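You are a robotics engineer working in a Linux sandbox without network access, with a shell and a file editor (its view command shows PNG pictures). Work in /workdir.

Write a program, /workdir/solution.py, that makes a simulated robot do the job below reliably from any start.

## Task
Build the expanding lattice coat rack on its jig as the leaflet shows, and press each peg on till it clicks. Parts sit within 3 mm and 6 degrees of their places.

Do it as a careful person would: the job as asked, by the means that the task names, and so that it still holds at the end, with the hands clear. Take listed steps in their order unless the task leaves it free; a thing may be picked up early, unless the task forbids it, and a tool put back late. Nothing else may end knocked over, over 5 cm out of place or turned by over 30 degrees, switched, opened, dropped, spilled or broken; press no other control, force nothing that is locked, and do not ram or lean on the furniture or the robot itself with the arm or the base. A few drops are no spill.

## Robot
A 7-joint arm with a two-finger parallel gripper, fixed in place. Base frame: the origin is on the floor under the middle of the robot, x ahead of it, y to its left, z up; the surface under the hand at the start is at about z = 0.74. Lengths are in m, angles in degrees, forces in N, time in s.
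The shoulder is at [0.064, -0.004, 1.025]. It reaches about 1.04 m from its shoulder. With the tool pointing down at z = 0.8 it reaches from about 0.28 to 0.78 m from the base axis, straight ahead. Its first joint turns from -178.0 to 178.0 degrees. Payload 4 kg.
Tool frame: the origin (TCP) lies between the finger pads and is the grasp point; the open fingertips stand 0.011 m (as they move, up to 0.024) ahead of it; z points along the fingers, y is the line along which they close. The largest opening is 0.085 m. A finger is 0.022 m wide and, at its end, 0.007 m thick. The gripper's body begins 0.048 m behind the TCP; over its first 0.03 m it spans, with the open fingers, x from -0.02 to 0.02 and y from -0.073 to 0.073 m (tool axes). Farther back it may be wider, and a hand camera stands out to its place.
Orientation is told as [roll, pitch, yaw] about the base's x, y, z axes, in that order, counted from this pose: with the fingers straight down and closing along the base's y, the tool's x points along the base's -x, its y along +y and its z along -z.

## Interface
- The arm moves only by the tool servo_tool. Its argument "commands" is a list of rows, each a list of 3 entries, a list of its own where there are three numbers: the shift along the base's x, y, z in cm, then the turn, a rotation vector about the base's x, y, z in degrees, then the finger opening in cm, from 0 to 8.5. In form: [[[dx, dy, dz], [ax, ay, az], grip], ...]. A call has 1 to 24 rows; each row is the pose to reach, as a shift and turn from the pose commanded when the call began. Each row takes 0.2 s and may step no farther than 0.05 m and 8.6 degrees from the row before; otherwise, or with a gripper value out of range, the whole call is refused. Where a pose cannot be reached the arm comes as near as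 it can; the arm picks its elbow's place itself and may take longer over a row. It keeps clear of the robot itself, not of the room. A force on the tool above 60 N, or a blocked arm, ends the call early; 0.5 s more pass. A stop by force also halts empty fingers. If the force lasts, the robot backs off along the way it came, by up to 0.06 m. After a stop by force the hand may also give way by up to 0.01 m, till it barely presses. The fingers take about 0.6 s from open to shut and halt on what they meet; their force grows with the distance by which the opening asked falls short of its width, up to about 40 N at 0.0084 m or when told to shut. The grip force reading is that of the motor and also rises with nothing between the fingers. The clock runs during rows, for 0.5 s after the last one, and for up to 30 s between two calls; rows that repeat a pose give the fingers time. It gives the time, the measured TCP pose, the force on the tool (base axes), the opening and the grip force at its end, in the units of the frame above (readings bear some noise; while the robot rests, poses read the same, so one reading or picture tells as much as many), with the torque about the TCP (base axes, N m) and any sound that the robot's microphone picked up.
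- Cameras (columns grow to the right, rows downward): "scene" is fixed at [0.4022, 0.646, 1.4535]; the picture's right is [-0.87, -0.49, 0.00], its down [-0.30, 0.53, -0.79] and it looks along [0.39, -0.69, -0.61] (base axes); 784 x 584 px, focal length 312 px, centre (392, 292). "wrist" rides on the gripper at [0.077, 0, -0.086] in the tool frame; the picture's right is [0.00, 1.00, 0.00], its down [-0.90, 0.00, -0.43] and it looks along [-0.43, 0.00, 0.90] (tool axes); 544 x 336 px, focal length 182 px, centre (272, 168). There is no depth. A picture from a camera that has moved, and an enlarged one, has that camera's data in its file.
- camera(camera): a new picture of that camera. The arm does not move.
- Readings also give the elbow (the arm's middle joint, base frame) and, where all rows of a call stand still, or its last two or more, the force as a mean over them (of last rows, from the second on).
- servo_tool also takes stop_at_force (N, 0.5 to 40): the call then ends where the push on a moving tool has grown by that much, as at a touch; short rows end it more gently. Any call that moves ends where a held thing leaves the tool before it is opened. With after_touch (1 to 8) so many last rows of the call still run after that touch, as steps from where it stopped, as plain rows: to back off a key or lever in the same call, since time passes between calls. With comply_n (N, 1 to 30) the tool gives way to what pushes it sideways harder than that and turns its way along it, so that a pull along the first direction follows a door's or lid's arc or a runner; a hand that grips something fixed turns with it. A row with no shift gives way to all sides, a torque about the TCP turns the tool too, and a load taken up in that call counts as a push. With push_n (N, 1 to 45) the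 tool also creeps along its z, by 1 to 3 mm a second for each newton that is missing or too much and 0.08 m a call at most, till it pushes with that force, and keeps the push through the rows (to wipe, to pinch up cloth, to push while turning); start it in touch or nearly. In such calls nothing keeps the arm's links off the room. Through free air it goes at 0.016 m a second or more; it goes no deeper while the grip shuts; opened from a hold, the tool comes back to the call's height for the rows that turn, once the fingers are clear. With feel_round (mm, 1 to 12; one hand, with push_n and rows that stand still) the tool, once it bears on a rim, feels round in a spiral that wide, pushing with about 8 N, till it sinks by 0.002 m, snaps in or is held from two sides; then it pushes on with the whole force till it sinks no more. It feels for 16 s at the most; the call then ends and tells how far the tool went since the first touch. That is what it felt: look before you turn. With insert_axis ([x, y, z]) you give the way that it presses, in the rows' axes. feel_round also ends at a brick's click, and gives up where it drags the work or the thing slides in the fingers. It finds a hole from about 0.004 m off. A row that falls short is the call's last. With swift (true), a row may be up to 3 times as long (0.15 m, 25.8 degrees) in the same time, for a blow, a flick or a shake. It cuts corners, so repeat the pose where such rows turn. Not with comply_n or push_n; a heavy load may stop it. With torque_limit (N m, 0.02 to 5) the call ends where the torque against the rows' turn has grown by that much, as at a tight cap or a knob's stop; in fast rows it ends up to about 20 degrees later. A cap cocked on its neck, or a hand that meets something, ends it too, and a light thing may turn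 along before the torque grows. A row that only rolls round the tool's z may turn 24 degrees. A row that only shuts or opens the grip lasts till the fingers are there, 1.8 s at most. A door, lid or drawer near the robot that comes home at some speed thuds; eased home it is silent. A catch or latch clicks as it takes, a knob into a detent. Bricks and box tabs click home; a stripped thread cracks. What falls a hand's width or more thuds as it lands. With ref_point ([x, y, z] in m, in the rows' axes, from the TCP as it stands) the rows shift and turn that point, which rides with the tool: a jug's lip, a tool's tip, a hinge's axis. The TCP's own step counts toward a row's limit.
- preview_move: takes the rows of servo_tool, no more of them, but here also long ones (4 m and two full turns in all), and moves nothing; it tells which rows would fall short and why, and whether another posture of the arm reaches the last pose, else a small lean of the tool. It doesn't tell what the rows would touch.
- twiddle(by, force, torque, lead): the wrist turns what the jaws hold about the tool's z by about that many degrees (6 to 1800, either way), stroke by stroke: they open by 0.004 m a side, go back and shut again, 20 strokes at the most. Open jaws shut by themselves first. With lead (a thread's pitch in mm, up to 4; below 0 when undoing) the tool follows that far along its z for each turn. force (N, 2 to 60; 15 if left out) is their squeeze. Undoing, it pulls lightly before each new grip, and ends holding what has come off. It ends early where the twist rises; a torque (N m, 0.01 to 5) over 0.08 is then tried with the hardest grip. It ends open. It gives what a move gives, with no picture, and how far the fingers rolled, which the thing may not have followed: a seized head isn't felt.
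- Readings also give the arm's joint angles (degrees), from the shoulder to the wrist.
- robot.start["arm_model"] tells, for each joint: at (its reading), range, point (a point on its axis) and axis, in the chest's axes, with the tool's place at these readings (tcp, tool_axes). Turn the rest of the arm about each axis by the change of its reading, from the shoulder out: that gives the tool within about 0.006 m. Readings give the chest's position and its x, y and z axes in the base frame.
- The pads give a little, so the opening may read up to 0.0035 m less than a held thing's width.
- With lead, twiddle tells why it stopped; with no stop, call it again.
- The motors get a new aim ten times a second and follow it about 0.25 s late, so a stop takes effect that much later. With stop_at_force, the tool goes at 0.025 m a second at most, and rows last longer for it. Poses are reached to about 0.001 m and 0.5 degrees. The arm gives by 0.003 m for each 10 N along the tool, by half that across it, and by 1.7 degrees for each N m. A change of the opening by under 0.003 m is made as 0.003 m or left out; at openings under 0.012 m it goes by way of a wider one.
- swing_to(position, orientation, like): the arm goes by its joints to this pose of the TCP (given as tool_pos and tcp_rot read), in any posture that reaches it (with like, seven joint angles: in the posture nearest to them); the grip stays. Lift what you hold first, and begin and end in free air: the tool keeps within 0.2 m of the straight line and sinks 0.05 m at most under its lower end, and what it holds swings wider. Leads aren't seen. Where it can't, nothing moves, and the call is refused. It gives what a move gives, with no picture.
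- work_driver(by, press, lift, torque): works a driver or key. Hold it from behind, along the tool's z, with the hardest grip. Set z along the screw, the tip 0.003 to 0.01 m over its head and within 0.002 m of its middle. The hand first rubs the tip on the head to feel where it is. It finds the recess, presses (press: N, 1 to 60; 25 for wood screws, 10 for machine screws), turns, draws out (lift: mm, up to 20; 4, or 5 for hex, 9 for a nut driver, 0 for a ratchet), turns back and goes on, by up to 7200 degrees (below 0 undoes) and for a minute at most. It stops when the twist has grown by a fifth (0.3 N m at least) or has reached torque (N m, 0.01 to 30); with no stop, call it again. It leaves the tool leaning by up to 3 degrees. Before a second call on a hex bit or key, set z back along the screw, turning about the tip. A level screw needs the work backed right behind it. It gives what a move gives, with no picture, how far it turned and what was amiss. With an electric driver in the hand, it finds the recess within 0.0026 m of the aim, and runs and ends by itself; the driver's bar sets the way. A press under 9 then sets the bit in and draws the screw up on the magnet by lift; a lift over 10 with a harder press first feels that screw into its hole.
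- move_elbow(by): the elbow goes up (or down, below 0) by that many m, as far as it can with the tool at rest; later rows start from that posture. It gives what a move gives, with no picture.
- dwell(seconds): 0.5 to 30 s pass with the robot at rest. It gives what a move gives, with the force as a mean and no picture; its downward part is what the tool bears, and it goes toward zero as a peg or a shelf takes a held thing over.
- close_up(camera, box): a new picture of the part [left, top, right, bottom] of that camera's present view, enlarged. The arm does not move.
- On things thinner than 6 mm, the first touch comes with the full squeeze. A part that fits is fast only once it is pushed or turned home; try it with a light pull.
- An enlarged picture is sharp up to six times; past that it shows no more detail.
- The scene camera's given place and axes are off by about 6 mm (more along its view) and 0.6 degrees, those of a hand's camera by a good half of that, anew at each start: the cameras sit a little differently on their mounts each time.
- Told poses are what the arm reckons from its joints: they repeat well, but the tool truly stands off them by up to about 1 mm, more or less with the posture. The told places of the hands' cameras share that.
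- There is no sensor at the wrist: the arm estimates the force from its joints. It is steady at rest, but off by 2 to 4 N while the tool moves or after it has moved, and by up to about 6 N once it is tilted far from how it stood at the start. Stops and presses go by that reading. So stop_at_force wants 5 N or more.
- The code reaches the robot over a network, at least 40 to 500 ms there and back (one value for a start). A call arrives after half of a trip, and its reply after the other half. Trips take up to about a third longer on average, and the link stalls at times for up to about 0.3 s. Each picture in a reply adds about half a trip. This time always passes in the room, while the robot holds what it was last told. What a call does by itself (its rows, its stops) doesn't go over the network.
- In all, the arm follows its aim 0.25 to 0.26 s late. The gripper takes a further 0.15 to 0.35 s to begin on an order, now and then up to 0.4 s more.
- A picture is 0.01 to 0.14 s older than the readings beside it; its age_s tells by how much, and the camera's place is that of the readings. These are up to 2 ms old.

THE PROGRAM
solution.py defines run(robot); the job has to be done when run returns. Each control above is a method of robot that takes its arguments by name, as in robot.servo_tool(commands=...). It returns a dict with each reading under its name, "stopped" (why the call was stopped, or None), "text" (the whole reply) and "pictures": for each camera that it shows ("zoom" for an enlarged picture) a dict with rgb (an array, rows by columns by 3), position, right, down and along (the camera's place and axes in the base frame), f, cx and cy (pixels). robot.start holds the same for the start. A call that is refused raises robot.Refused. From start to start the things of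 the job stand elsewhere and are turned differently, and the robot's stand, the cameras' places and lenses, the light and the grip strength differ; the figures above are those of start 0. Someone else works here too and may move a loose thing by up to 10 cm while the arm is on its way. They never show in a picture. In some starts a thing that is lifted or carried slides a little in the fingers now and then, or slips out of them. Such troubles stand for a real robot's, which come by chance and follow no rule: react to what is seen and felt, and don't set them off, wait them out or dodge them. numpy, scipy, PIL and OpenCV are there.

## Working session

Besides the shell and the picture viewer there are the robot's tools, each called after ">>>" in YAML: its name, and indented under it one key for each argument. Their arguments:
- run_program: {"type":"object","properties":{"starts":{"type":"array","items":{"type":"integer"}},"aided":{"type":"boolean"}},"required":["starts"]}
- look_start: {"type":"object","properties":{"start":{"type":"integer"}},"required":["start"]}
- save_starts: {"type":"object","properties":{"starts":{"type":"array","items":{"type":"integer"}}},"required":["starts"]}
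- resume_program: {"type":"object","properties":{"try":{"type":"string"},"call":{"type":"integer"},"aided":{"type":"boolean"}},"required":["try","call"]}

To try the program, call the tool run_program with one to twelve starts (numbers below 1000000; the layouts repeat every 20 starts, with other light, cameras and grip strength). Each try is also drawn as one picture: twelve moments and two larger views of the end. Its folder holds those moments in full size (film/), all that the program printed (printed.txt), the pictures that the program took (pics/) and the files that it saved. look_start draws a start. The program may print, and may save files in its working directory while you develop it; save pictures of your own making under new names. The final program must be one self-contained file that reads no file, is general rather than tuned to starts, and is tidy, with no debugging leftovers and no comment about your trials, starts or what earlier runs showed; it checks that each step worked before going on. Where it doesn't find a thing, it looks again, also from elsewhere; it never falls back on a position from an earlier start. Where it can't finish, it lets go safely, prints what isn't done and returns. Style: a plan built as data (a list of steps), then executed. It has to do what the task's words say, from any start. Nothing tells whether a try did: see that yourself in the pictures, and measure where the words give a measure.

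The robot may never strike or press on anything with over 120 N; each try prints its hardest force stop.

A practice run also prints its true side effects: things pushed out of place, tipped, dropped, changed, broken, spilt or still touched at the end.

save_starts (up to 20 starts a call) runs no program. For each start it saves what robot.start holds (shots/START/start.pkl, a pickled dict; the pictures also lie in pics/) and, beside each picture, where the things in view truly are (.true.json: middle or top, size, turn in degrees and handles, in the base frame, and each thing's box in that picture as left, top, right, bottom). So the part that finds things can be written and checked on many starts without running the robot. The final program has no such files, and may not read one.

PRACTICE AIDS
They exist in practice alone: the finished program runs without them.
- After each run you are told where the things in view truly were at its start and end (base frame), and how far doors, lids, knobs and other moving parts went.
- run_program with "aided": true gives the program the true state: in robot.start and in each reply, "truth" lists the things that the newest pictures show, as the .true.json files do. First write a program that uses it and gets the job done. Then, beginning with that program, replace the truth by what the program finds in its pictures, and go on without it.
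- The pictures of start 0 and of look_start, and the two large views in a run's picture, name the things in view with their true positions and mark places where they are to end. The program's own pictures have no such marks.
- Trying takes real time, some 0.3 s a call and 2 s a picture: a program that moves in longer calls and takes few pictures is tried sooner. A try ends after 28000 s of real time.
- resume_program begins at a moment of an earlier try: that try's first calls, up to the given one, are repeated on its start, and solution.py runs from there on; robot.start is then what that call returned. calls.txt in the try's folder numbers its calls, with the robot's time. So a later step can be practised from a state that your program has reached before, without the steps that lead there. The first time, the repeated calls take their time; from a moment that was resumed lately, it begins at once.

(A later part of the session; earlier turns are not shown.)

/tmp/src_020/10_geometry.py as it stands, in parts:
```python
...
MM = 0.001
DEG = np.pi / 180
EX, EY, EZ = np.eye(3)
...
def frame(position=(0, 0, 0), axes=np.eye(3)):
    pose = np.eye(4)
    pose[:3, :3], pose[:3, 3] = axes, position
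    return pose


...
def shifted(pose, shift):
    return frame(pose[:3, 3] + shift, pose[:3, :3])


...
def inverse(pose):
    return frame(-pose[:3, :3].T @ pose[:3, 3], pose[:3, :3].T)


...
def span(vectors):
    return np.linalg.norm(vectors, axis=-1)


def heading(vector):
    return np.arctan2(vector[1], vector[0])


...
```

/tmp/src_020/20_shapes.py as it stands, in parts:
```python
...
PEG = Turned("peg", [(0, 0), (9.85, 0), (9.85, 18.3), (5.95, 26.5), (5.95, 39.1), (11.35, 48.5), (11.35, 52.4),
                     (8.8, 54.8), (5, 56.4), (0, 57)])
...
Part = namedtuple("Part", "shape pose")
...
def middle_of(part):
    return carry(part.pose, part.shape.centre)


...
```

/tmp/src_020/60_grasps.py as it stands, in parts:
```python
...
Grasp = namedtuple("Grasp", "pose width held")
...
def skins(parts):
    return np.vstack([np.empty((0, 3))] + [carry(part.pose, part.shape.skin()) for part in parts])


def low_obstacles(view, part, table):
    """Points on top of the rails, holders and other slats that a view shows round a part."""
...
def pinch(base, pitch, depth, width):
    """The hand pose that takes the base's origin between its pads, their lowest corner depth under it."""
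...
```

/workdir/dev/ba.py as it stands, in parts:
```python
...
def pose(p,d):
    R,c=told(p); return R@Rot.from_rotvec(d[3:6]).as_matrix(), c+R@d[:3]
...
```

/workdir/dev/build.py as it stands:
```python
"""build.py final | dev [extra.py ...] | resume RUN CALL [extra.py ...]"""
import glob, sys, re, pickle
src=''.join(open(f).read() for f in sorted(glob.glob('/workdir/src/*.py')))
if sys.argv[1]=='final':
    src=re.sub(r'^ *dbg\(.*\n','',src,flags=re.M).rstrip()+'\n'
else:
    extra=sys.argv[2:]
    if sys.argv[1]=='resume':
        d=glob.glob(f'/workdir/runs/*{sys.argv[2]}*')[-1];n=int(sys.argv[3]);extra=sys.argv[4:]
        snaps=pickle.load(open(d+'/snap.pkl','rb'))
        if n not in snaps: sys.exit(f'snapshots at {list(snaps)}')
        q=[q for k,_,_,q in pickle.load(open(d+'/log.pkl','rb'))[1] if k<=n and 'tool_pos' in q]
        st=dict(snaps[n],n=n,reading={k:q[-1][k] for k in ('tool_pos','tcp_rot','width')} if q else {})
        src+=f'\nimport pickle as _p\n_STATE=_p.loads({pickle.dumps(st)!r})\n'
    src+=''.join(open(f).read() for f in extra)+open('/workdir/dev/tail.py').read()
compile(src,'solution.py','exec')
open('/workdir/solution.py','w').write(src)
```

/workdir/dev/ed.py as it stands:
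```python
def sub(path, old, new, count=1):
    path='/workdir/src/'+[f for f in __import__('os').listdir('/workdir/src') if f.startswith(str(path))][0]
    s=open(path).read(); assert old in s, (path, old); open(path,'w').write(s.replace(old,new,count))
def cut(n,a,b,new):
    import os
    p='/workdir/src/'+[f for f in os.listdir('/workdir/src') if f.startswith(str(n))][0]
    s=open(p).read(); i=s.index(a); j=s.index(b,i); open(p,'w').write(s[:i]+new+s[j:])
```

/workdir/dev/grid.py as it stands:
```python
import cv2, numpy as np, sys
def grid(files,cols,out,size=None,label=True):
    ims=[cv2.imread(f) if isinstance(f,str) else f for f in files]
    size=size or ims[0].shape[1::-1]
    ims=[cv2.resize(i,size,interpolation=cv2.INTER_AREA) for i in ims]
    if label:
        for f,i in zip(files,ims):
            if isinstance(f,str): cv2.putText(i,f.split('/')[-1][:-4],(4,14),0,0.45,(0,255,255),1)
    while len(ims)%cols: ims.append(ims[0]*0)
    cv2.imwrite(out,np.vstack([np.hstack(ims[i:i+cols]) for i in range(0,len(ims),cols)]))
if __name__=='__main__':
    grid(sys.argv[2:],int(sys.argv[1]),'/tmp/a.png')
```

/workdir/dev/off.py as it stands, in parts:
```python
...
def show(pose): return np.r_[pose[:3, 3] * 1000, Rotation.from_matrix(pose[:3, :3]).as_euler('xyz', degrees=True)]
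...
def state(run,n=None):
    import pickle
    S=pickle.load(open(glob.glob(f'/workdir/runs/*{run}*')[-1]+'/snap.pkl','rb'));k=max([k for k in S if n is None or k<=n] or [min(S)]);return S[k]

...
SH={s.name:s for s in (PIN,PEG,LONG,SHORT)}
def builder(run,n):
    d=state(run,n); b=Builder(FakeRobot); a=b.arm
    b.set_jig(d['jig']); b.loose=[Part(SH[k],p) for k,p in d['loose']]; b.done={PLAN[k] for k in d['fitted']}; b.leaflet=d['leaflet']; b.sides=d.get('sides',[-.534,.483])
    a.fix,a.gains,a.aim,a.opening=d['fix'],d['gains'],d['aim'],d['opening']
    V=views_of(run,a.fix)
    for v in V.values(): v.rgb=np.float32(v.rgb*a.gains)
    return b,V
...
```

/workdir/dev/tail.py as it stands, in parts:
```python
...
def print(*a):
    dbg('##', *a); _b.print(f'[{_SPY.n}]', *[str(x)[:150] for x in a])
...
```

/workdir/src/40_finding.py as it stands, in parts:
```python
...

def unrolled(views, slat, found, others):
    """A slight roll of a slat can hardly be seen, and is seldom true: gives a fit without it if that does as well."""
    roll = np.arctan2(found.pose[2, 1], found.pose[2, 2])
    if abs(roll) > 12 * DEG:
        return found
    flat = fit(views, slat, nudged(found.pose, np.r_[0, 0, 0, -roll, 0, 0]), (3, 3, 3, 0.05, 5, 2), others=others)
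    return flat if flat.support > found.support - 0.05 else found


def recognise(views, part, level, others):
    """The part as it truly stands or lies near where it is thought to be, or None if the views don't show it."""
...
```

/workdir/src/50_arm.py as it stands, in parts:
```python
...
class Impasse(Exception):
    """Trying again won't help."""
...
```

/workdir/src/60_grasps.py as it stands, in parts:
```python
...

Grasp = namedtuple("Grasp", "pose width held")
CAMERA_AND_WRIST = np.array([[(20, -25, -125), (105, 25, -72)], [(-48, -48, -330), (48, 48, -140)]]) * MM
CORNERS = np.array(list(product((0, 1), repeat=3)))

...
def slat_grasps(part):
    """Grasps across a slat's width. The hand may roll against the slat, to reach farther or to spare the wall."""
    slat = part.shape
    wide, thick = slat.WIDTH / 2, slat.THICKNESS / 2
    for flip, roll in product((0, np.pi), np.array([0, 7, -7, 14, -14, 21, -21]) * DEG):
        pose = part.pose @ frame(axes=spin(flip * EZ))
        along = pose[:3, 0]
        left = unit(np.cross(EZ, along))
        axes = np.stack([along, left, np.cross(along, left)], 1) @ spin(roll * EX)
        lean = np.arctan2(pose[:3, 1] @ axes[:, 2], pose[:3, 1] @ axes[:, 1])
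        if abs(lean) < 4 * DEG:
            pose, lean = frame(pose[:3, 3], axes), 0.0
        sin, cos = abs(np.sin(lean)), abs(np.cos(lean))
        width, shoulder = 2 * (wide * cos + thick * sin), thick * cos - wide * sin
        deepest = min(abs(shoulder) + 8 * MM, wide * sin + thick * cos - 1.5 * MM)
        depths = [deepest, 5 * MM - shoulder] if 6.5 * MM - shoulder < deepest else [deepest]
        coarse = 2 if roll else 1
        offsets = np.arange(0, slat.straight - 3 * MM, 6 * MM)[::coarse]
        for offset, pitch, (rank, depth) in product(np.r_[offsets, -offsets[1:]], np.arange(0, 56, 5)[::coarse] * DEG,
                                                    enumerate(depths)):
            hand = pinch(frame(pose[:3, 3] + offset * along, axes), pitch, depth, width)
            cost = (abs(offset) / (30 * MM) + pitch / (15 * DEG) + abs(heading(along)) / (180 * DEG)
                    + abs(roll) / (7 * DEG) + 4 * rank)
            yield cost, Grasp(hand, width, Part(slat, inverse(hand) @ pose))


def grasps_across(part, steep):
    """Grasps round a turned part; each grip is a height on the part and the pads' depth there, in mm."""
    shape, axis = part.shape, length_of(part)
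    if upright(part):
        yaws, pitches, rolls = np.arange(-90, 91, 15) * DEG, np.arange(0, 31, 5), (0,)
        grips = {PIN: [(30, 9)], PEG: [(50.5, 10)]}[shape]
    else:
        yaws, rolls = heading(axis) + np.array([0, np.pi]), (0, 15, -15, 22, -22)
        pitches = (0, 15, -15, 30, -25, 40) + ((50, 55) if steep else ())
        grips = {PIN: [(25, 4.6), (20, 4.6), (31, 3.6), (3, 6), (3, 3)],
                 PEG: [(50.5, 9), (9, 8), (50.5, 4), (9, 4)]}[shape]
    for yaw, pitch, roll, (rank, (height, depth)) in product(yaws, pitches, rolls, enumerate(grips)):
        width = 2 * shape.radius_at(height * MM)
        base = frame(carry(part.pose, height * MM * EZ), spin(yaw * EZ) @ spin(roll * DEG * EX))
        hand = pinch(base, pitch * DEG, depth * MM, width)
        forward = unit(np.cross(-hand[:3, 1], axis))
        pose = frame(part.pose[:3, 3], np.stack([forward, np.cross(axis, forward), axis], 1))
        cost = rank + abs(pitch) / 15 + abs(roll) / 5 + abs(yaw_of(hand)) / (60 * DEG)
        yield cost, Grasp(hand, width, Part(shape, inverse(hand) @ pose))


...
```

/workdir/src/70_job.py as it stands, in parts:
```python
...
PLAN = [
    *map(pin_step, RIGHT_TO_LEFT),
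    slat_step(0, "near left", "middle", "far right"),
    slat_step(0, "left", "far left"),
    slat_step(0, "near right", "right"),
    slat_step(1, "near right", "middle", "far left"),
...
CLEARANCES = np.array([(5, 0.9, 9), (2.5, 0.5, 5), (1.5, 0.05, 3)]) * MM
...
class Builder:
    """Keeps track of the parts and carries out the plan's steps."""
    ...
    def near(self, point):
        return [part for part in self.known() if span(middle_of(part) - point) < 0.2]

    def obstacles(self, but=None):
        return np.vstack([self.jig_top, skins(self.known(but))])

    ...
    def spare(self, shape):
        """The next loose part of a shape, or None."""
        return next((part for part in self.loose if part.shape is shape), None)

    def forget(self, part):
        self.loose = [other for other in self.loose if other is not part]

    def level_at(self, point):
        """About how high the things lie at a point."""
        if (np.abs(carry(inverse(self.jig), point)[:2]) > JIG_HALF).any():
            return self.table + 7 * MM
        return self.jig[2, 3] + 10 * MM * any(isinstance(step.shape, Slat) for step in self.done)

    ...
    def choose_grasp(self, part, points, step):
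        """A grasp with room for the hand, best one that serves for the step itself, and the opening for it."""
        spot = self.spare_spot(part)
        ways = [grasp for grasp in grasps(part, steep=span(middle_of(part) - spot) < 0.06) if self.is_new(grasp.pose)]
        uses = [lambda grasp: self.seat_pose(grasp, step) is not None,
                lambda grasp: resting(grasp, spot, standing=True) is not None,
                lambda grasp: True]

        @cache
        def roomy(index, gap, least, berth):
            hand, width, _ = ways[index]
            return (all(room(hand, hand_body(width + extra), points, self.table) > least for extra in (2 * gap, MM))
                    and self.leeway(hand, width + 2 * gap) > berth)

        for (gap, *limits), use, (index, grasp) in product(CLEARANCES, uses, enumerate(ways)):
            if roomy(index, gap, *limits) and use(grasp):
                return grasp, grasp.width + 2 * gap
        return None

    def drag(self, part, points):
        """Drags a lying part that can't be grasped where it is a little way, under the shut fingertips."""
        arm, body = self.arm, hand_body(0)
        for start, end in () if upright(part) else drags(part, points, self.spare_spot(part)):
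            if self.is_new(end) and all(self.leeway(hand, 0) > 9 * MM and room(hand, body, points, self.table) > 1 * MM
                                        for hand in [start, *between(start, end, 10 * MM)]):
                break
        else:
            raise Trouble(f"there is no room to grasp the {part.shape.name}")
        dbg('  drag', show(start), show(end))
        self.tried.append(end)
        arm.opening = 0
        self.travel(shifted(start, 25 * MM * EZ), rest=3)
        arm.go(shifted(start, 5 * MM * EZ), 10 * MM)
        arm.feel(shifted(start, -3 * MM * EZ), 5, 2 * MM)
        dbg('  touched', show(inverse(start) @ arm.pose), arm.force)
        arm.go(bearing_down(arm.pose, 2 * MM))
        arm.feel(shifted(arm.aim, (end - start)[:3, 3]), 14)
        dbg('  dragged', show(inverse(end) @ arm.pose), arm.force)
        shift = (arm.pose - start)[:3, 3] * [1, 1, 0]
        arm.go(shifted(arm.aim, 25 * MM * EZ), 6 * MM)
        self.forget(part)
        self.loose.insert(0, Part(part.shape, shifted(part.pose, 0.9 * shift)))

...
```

```bash
cd /workdir
f() { awk -F'[][ ]' -v a=$2 -v b=$3 '$2>=a && $2<=b' runs/$1/dbg.txt | grep -v -E "in place|!!" | sed 's/  */ /g' | cut -c1-170; echo; }; f 019_start14 258 284; f 020_start26 274 300; f 020_start27 303 330; f 020_start31 258 335
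```

```text
[260 352s] located short slat [ 677.6 -470.4 744.5 -0. -0.3 -5. ] 0 0.94 0.99
[260 352s] grasp [ 676. -470.3 767.5 180. -15.3 -5. ] held [ -4.2 0. 21.4 180. -15. 0. ] 32.0
[263 355s] still [ 0.1 -0.2 -0. 0. -0. -0. ] 1.0
[266 358s] gripped 22.0 [ 0.3 0.2 0.1 -0.2 -0.1 -0.3]
[269 364s] ## Trying to fit the short slat at right - far right: the arm stopped: stopped in row 10: the held thing left the tool; the commanded pose is now the measured 
[269 364s] fit the short slat at right - far right upset
[275 368s] spotted short slat False [ 666.7 -249.3 752.9 -0. 2.3 40.1] 0 0.99 0.99 False
[275 368s] fit the short slat at right - far right 
[279 375s] located short slat [ 666.8 -249.6 751.4 0. 5.6 39.7] 0 1.0 0.99
[279 375s] grasp [ 668.3 -248.4 771.3 180. 5.6 39.7] held [ 0. 0. 19.7 180. 0. 0. ] 32.0
[281 378s] still [-0.5 -0. 0. 0. 0.1 -0. ] 0.98
[284 382s] gripped 22.4 [-0.2 -0.1 -0.3 0.4 -0. 0. ]

[274 380s] fit the short slat at right - far right 
[278 386s] located short slat [450.8 -24. 746.4 -0. 0.3 -89.4] 0 1.0 0.97
[278 386s] grasp [450.8 -24.1 766.1 180. 0.3 -89.4] held [ 0. 0. 19.7 180. 0. 0. ] 32.0
[280 390s] still [ 0.1 0.3 -0.1 0. -0. 0.1] 0.99
[283 394s] gripped 22.1 [ 0.1 -1.1 0.2 -0.1 -0.3 0. ]
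[286 399s] ## Trying to fit the short slat at right - far right: the arm stopped: stopped in row 5: the held thing left the tool; the commanded pose is now the measured o
[286 399s] fit the short slat at right - far right upset
[292 404s] spotted short slat False [481.4 -38.7 743.2 -0. 1.4 -75.2] 0 1.0 1.0 False
[292 404s] fit the short slat at right - far right 
[296 410s] located short slat [482.2 -39.3 745.9 -0. 0.2 -75.1] 0 1.0 0.97
[296 410s] grasp [482.2 -39.4 766. 180. 0.2 -75.1] held [ 0. 0. 19.7 180. 0. 0. ] 32.0
[298 414s] still [ 0. 0.4 -0. 0. 0. 0. ] 0.98

[307 457s] located short slat [ 820.6 -442.1 753.5 -0. 7.3 -1.9] 0 1.0 0.98
[307 457s] grasp [ 792.5 -441.1 779. 180. -32.7 -1.9] held [ 10.1 0. 36.3 180. -40. 0. ] 32.0
[309 460s] still [-0.2 -0.3 0. -0. -0. -0. ] 0.99
[312 463s] gripped 22.1 [-0.6 0.1 0.9 0. -0.3 -0.1]
[315 468s] ## Trying to fit the short slat at right - far right: the arm stopped: stopped in row 5: the held thing left the tool; the commanded pose is now the measured o
[315 468s] fit the short slat at right - far right upset
[321 474s] spotted short slat False [ 791.6 -394.7 759.1 0. 1.3 -5.2] 0 0.98 1.0 False
[321 474s] fit the short slat at right - far right 
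[325 481s] located short slat [ 793. -395.3 756. -0. 0.2 -5. ] 0 1.0 0.98
[325 481s] grasp [ 784.4 -394.6 778.2 180. -24.8 -5. ] held [ -1.4 -0. 23.8 180. -25. 0. ] 32.0
[327 484s] still [-0. -0.5 -0. 0. -0. 0. ] 1.0
[330 488s] gripped 22.1 [-0.3 -0.2 -0.1 -0.2 0.1 -0. ]

[260 439s] located short slat [ 764.8 -461.8 752.1 0. -5.3 22.5] 0 0.99 0.99
[260 439s] grasp [ 778.4 -451. 772.6 163.1 -34.2 30.9] held [ -25.8 -0. 7.6 -166. -30. 0. ] 33.77
[262 443s] still [ 0. 0.2 0. 0. -0. -0.1] 0.83
[265 448s] gripped 0.0 [-0.3 0.2 0.2 -0.3 -0.2 -0.1]
[267 451s] ## Trying to fit the short slat at right - far right: the short slat isn't properly between the fingers.
[267 451s] fit the short slat at right - far right upset
[271 455s] fit the short slat at right - far right 
[275 462s] located short slat [ 760. -469.4 757.1 55.2 0.2 21.6] 0 0.45 0.0
[275 462s] located short slat [ 762. -491.8 745.8 -0. 0.1 21.6] 0 0.9 0.98
[275 462s] drag [ 754.9 -487.2 775.3 180. -45. -32.8] [ 685.6 -477. 775.3 180. -45. -32.8]
[278 478s] touched [ 0.2 0.2 0.6 0. -0.1 -0. ] [1.2 0.8 0.4]
[280 483s] dragged [-3.1 0.3 1.9 0. -0.1 -0. ] [ 0.1 0.9 -0.4]
[281 485s] fit the short slat at right - far right 
[285 490s] located short slat [ 705.8 -481. 765.5 -12.3 -1.1 22.3] 0 0.41 0.55
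[285 490s] located short slat [ 723.1 -488. 745.8 -0. 0. 21.6] 0 1.0 0.99
[285 490s] drag [ 722.2 -486.2 776.6 180. -30. -64. ] [ 652.9 -476. 776.6 180. -30. -64. ]
[288 507s] touched [ 0.1 0.2 0.4 -0. -0.4 0.2] [-1.6 1.4 4.8]
[290 512s] dragged [-1.8 1.7 1.6 -0. -0.5 0.2] [ 1. 1.1 -1. ]
[291 514s] fit the short slat at right - far right 
[295 519s] located short slat [ 667. -471.9 757.7 53.2 0.1 21.8] 0 0.3 0.0
[295 519s] located short slat [ 692.6 -485.1 746.4 -0. 0.3 21.8] 0 0.99 0.99
[295 519s] drag [ 690.9 -484. 776.9 180. -30. -35. ] [ 621.7 -473.9 776.9 180. -30. -35. ]
[298 536s] touched [ 0.3 0.6 1. 0.3 0.3 -0.2] [-0.1 0.1 3.8]
[300 542s] dragged [-0.9 0.3 3.4 0.3 0.3 -0.2] [-0.4 0.3 -0.2]
[301 544s] fit the short slat at right - far right 
[305 549s] located short slat [ 640.8 -475.7 765.8 -11.3 1.9 20.7] 0 0.42 0.66
[305 549s] located short slat [ 653. -483.6 746. -0. -0. 21.7] 0 0.95 0.99
[305 549s] grasp [ 674.9 -471.7 770. 172.6 -19.9 24.3] held [ -31.5 0. 14.2 -173. -20. 0. ] 33.05
[308 562s] still [-0.2 0.1 0. 0. 0. -0. ] 0.83
[311 567s] gripped 22.4 [-0.1 0.4 -0.1 0.3 -0.2 -0.1]
[316 576s] as held [-0.9 -0.6 1. -0.5 1.9 0.2] 1.0
[316 576s] in hand [-0.9 -0.6 1. -0.5 1.9 0.2] 1.0 22.4
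[316 576s] put down [450.3 -0.6 771.8 180. -21.6 90. ] [450.7 -25.5 747.7 6.3 0. 90.3]
[320 584s] fit the short slat at right - far right 
[324 590s] located short slat [451.4 -25.5 746.3 0. -0.3 89.5] 0 1.0 0.98
[324 590s] grasp [451.4 -25.6 766.1 180. -0.3 89.5] held [ 0. -0. 19.7 180. 0. 0. ] 32.0
[326 595s] still [-0.4 0.1 -0. -0. -0. 0. ] 0.97
[329 600s] gripped 22.0 [-0.4 0. -0.6 0.1 -0.2 0.1]
[333 606s] as held [ 0. -0.9 -0.8 0.1 0.5 -0. ] 0.96
[333 606s] in hand [ 0. -0.9 -0.8 0.1 0.5 -0. ] 0.96 22.0
[335 611s] down [-0.5 0.1 -0.2 0.2 0.1 0.1] [-0.2 0.5 2.2]
```

```bash
cd /workdir && python dev/lg.py calls 019_start14 264 269 | cut -c1-170; python dev/lg.py calls 020_start26 281 286 | cut -c1-170;  python dev/lg.py calls 020_start27 310 315 | cut -c1-170; grep -h "left the tool" runs/0{1[4-9],20}_*/dbg.txt | grep '##' | sed 's/: the arm.*//' | awk '{print $1,$2,$8,$9,$10,$11,$12,$13,$14}' | tr '\n' ';'
```

```text
264 servo_tool 2 {} [  0.    0.  -12.2] [0.676, -0.4704, 0.7753] [0.3, 15.2, 175.4] [0.5, -1.1, 1.6] 0.0329 0.1  
265 servo_tool 2 {'stop_at_force': 12} [ 0.  0. -8.] [0.6763, -0.4704, 0.7674] [0.3, 15.2, 175.4] [-0.7, -1.1, 1.3] 0.0329 0.1  
266 servo_tool 2 {} [0. 0. 0.] [0.6763, -0.4705, 0.7675] [0.3, 15.2, 175.4] [-0.7, -1.2, 2.1] 0.022 39.9  
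267 servo_tool 3 {} [ 0.  0. 12.] [0.676, -0.4702, 0.7803] [0.3, 15.2, 175.4] [0.6, -1.2, -0.6] 0.022 40.2  
268 servo_tool 5 {} [ 0.  0. 75.] [0.6763, -0.4696, 0.8545] [0.3, 15.2, 175.4] [0.7, -0.5, -0.3] 0.022 39.6  
269 servo_tool 11 {} [ -7.4 328.3   0. ] [0.6698, -0.1865, 0.8547] [0.7, 15.1, -141.1] [1.1, -3.2, 0.1] 0.0 32.3 stopped in row 10: the held thing left the tool; the comm
281 servo_tool 2 {} [  0.    0.  -12.3] [0.4517, -0.0243, 0.7738] [0.1, -0.6, 90.6] [1.4, 3.2, -1.3] 0.0319 0.1  
282 servo_tool 2 {'stop_at_force': 12} [ 0.  0. -8.] [0.4518, -0.0242, 0.7656] [0.1, -0.6, 90.6] [0.5, 2.2, -0.7] 0.0319 0.1  
283 servo_tool 2 {} [0. 0. 0.] [0.4519, -0.0242, 0.7659] [0.1, -0.6, 90.6] [0.6, 2.1, -0.4] 0.0221 38.2  
284 servo_tool 3 {} [ 0.  0. 12.] [0.4513, -0.0238, 0.7778] [0.1, -0.6, 90.6] [2.4, 2.4, -0.1] 0.0221 37.7  
285 servo_tool 4 {} [ 0.  0. 45.] [0.451, -0.0242, 0.8233] [0.1, -0.6, 90.6] [2.0, 2.4, -1.5] 0.0221 37.6  
286 servo_tool 20 {} [ 218.5 -115.2    3. ] [0.5031, -0.0511, 0.8243] [0.3, -0.5, 122.4] [0.4, 1.6, -0.1] 0.0 28.5 stopped in row 5: the held thing left the tool; the com
310 servo_tool 2 {} [  0.    0.  -16.9] [0.7928, -0.4414, 0.786] [-0.1, 32.4, 178.2] [-0.4, 1.4, 0.6] 0.0329 0.0  
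311 servo_tool 2 {'stop_at_force': 12} [ 0.  0. -8.] [0.7924, -0.4413, 0.7788] [0.0, 32.5, 178.3] [-0.3, 0.5, 1.5] 0.0329 0.0  
312 servo_tool 2 {} [0. 0. 0.] [0.7925, -0.4412, 0.7779] [0.0, 32.4, 178.2] [-0.9, 0.0, 0.8] 0.0221 30.5  
313 servo_tool 3 {} [ 0.  0. 12.] [0.792, -0.4413, 0.7902] [-0.1, 32.4, 178.2] [-0.9, 0.0, -0.6] 0.0221 31.0  
314 servo_tool 6 {} [ 0.  0. 90.] [0.7925, -0.441, 0.8806] [-0.1, 32.4, 178.2] [-0.4, 1.0, -0.5] 0.0221 31.0  
315 servo_tool 11 {} [-144.3  277.6    0. ] [0.7403, -0.3412, 0.8813] [-0.7, 35.1, -165.2] [-1.0, 0.7, 1.3] 0.0 24.5 stopped in row 5: the held thing left the tool; the c
[64 162s] pin at right    ;[97 188s] pin at middle    ;[169 273s] long slat at near left - middle;[114 208s] pin at far left   ;[635 1038s] peg at left    ;[40 78s] pin at right    ;[110 235s] pin at far right   ;[59 130s] pin at far right   ;[64 162s] pin at far right   ;[208 381s] pin at left    ;[269 364s] short slat at right - far right;[472 606s] peg at left    ;[286 399s] short slat at right - far right;[465 626s] peg at near left   ;[315 468s] short slat at right - far right;[464 659s] peg at far left   ;
```

```bash
cd /workdir && cat > /tmp/e.py <<'E'
exec(open('/workdir/dev/ed.py').read())
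sub(60,'Grasp = namedtuple("Grasp", "pose width held")','Grasp = namedtuple("Grasp", "pose width held firm", defaults=[True])')
cut(60,'        deepest = min(','        coarse = 2','''        fullest = shoulder + min(abs(shoulder) + 8 * MM, wide * sin + thick * cos - 1.5 * MM)
        bites = [fullest] + [FIRM_BITE] * (fullest > FIRM_BITE + 0.7 * MM).item()
        if abs(lean) < 8 * DEG:
            bites.append(SLIGHT_BITE)
''')
cut(60,'        for offset, pitch, (rank, depth) in product(np.r_[offsets','def grasps_across','''        pitches = np.arange(0, 56, 5)[::coarse] * DEG
        for offset, pitch, (rank, bite) in product(np.r_[offsets, -offsets[1:]], pitches, enumerate(bites)):
            hand = pinch(frame(pose[:3, 3] + offset * along, axes), pitch, bite - shoulder, width)
            cost = (abs(offset) / (30 * MM) + pitch / (15 * DEG) + abs(heading(along)) / (180 * DEG)
                    + abs(roll) / (7 * DEG) + 4 * rank)
            yield cost, Grasp(hand, width, Part(slat, inverse(hand) @ pose), bite > SLIGHT_BITE)


''')
sub(60,'''CORNERS = np.array''','''# How far the pads reach down past a slat's upper edge.
FIRM_BITE, SLIGHT_BITE = 6.5 * MM, 4.5 * MM
CORNERS = np.array''')
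sub(70,'hand, width, _ = ways[index]','hand, width = ways[index].pose, ways[index].width')
sub(70,'''        for (gap, *limits), use, (index, grasp) in product(CLEARANCES, uses, enumerate(ways)):
            if roomy(index, gap, *limits) and use(grasp):
''','''        for firm, (gap, *limits), use, (index, grasp) in product((True, False), CLEARANCES, uses, enumerate(ways)):
            if grasp.firm == firm and roomy(index, gap, *limits) and use(grasp):
''')
sub(70,'0.9 * shift','0.55 * shift')
cut(40,'def unrolled','    flat = fit','''def unrolled(views, slat, found, others):
    """A slight roll can hardly be seen, and a level slat has none: gives a fit without it if that does as well."""
    roll = np.arctan2(found.pose[2, 1], found.pose[2, 2])
    if abs(roll) > 12 * DEG or abs(found.pose[2, 0]) > np.sin(2.5 * DEG):
        return found
''')
E
python /tmp/e.py && cat > /tmp/t5.py <<'E'
exec(open('/workdir/dev/off.py').read())
import time,pickle,re
def dbg(*a,**k): pass
for d in sorted(glob.glob('/workdir/runs/019*')+glob.glob('/workdir/runs/020*')):
    run=d.split('/')[-1]; cases=[]
    for l in open(d+'/dbg.txt'):
        m=re.match(r'\[(\d+) .*  (grasp|drag) \[([^\]]*)\]',l)
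        if m:
            v=[float(x) for x in m[3].split()]
            if v[1]<-400 and (abs(abs(v[3])-180)>3 or m[2]=='drag' or v[1]<-445): cases.append((int(m[1]),v))
    if not cases: continue
    b,V=builder(run,cases[0][0])
    for c,v in cases:
        st=state(run,c); b.loose=[Part(SH[k],p) for k,p in st['loose']]; b.done={PLAN[k] for k in st['fitted']}
        step=next(s for s in PLAN if s not in b.done); a=max(n for n in V if n<c)
        part=b.spare(step.shape); b.forget(part); mid=middle_of(part)
        s=recognise([V[a],V[c]],part,b.level_at(mid),b.near(mid)); s=Part(s.shape,shifted(s.pose,max(0,b.table-skins([s])[:,2].min())*EZ)); b.loose.append(s)
        t=time.time()
        points=np.vstack([low_obstacles(V[c],s,b.table),b.obstacles(but=s)]); points=points[span(points-middle_of(s))<.25]
        g=b.choose_grasp(s,points,step)
        np.set_printoptions(precision=0)
        print(run,c,show(s.pose),'was',np.array(v),'now',g and (show(g[0].pose),g[0].firm,round(g[1]*1000-g[0].width*1000)),round(time.time()-t,1),flush=True)
E
python /tmp/t5.py 2>&1 | sed 's/  */ /g; s/array//g; s/\. / /g; s/\.,/,/g'
```

```text
019_start10 246 [ 786 -433 756 -0 -0 24.] was [ 779 -430 775 164 -29 32.] now (([ 779, -431, 775, 164, -29, 32.]), np.True_, 10) 0.4
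019_start10 283 [ 631 -464 746 0 0 20.] was [ 658 -455 768 180 -15 20.] now (([ 658, -455, 768, 180, -15, 20.]), np.True_, 10) 0.2
019_start12 259 [ 696 -473 746 -0 0 5.] was [ 705 -472 768 180 -25 5.] now (([ 705, -472, 768, 180, -25, 5.]), np.True_, 10) 0.2
019_start14 260 [ 678 -470 746 -0 -0 -5.] was [ 676 -470 768 180 -15 -5.] now (([ 676, -470, 768, 180, -15, -5.]), np.True_, 10) 0.2
019_start19 242 [ 773 -428 756 0 0 28.] was [ 756 -432 775 165 -19 34.] now (([ 756, -432, 775, 165, -19, 33.]), np.True_, 10) 0.3
019_start19 280 [ 588 -453 751 35 0 -0.] was [ 588 -454 766 180 0 -0.] now (([ 588, -453, 765, 180, 0, -0.]), np.True_, 10) 0.4
019_start4 264 [ 785 -450 754 18 -5 16.] was [ 777 -450 771 172 -35 20.] now (([ 777, -450, 771, 171, -35, 20.]), np.True_, 10) 0.3
020_start20 263 [ 610 -469 746 -0 0 6.] was [ 608 -469 766 180 -5 6.] now (([ 608, -469, 766, 180, -5, 6.]), np.True_, 10) 0.2
020_start21 242 [ 535 -448 746 -0 0 -27.] was [ 535 -448 766 180 0 -26.] now (([ 535, -448, 766, 180, 0, -27.]), np.True_, 10) 0.2
020_start21 262 [ 743 -459 746 0 -0 -4.] was [ 745 -459 768 180 -30 -4.] now (([ 745, -459, 768, 180, -30, -4.]), np.True_, 10) 0.2
020_start26 260 [ 594 -456 751 33 0 -4.] was [ 594 -456 766 180 0 -4.] now (([ 594, -456, 766, 180, 0, -4.]), np.True_, 10) 0.4
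020_start27 269 [ 617 -454 752 37 0 1.] was [ 616 -454 766 180 -5 1.] now (([ 616, -454, 766, 180, -5, 1.]), np.True_, 10) 0.4
020_start31 260 [ 765 -462 753 5 -6 23.] was [ 778 -451 773 163 -34 31.] now (([ 778, -451, 772, 163, -35, 31.]), np.True_, 10) 0.3
020_start31 275 [ 762 -492 746 -0 0 22.] was [ 755 -487 775 180 -45 -33.] now None 0.3
020_start31 285 [ 723 -488 746 -0 0 22.] was [ 722 -486 777 180 -30 -64.] now None 0.6
020_start31 295 [ 693 -485 746 -0 0 22.] was [ 691 -484 777 180 -30 -35.] now None 1.8
020_start31 305 [ 653 -484 746 -0 -0 22.] was [ 675 -472 770 173 -20 24.] now (([ 675, -471, 771, 173, -20, 24.]), False, 10) 2.0
020_start33 269 [ 531 -451 745 -0 -0 -12.] was [ 531 -451 765 180 -0 -12.] now (([ 531, -451, 765, 180, -0, -12.]), np.True_, 10) 0.2
020_start35 261 [ 588 -465 746 -0 0 6.] was [ 594 -465 766 180 0 6.] now (([ 594, -465, 766, 180, 0, 6.]), np.True_, 10) 0.2
```

```bash
cd /workdir && python dev/build.py resume 020_start31 1 2>&1 | cut -c1-300; cat > /tmp/stop.py <<'E'

_b0 = Builder.fit
def _fit(self, step):
    if step.shape is PEG: raise Impasse('enough')
    return _b0(self, step)
Builder.fit = _fit
E
python dev/build.py resume 020_start31 256 /tmp/stop.py
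```

```text
snapshots at [32, 50, 68, 86, 104, 122, 141, 160, 178, 197, 217, 235, 254, 267, 271, 281, 291, 301, 320, 338, 360, 368, 389, 397, 417, 424, 442, 449, 469, 477, 497, 504, 526]snapshots at [32, 50, 68, 86, 104, 122, 141, 160, 178, 197, 217, 235, 254, 267, 271, 281, 291, 301, 320, 338, 360, 368, 389, 397, 417, 424, 442, 449, 469, 477, 497, 504, 526]
```

```bash
cd /workdir && python dev/build.py resume 020_start31 254 /tmp/stop.py && echo built
```

```text
built
```

>>> resume_program:
  try: "020_start31"
  call: 254

```text
start 31: the program ran to its end; ended at 610 s after 85 calls; force stops 0; side effects: none; picture: runs/021_start31/film.png
truly, at the start (base frame, m): pivot pin middle [0.596, 0.237, 0.766], turned -90.0 degrees; pivot pin middle [0.642, 0.237, 0.766], turned -90.0 degrees; pivot pin middle [0.688, 0.237, 0.766], turned -90.0 degrees; pivot pin middle [0.734, 0.237, 0.766], turned -90.0 degrees; pivot pin middle [0.619, 0.193, 0.766], turned -90.0 degrees; pivot pin middle [0.665, 0.193, 0.766], turned -90.0 degrees; pivot pin middle [0.711, 0.193, 0.766], turned -90.0 degrees; short slat middle [0.764, -0.461, 0.751], turned 22.0 degrees; long slat middle [0.686, -0.311, 0.755], turned -4.0 degrees; short slat middle [0.536, -0.431, 0.752], turned 11.0 degrees; short slat middle [0.771, -0.371, 0.755], turned 9.0 degrees; long slat middle [0.685, -0.25, 0.755], turned 0.0 degrees; short slat middle [0.608, -0.362, 0.755], turned -2.0 degrees; coat peg middle [0.596, 0.347, 0.775], turned 0.0 degrees; coat peg middle [0.642, 0.347, 0.775], turned 0.0 degrees; coat peg middle [0.688, 0.347, 0.775], turned 0.0 degrees
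truly, at the end (base frame, m): pivot pin middle [0.65, -0.025, 0.769], turned -90.0 degrees; pivot pin middle [0.65, 0.111, 0.769], turned -90.0 degrees; pivot pin middle [0.718, -0.093, 0.769], turned -87.0 degrees; pivot pin middle [0.65, -0.161, 0.769], turned -90.0 degrees; pivot pin middle [0.582, -0.093, 0.769], turned -90.0 degrees; short slat middle [0.684, -0.127, 0.77], turned 45.0 degrees; long slat middle [0.651, -0.026, 0.77], turned 45.0 degrees; short slat middle [0.616, 0.077, 0.77], turned 45.0 degrees; short slat middle [0.616, -0.127, 0.76], turned -45.0 degrees; long slat middle [0.65, -0.025, 0.76], turned -45.0 degrees; short slat middle [0.684, 0.077, 0.76], turned -45.0 degrees; coat peg middle [0.596, 0.347, 0.775], turned 0.0 degrees; coat peg middle [0.642, 0.347, 0.775], turned 0.0 degrees; coat peg middle [0.688, 0.347, 0.775], turned 0.0 degrees; coat peg middle [0.734, 0.347, 0.775], turned 0.0 degrees; coat peg middle [0.619, 0.303, 0.775], turned 0.0 degrees
[267] Trying to fit the short slat at right - far right: the short slat isn't properly between the fingers.
[338] Giving up: enough.
[339] Not done: fit the peg at right; press the peg at right; fit the peg at far right; press the peg at far right; fit the peg at near right; press the peg
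```

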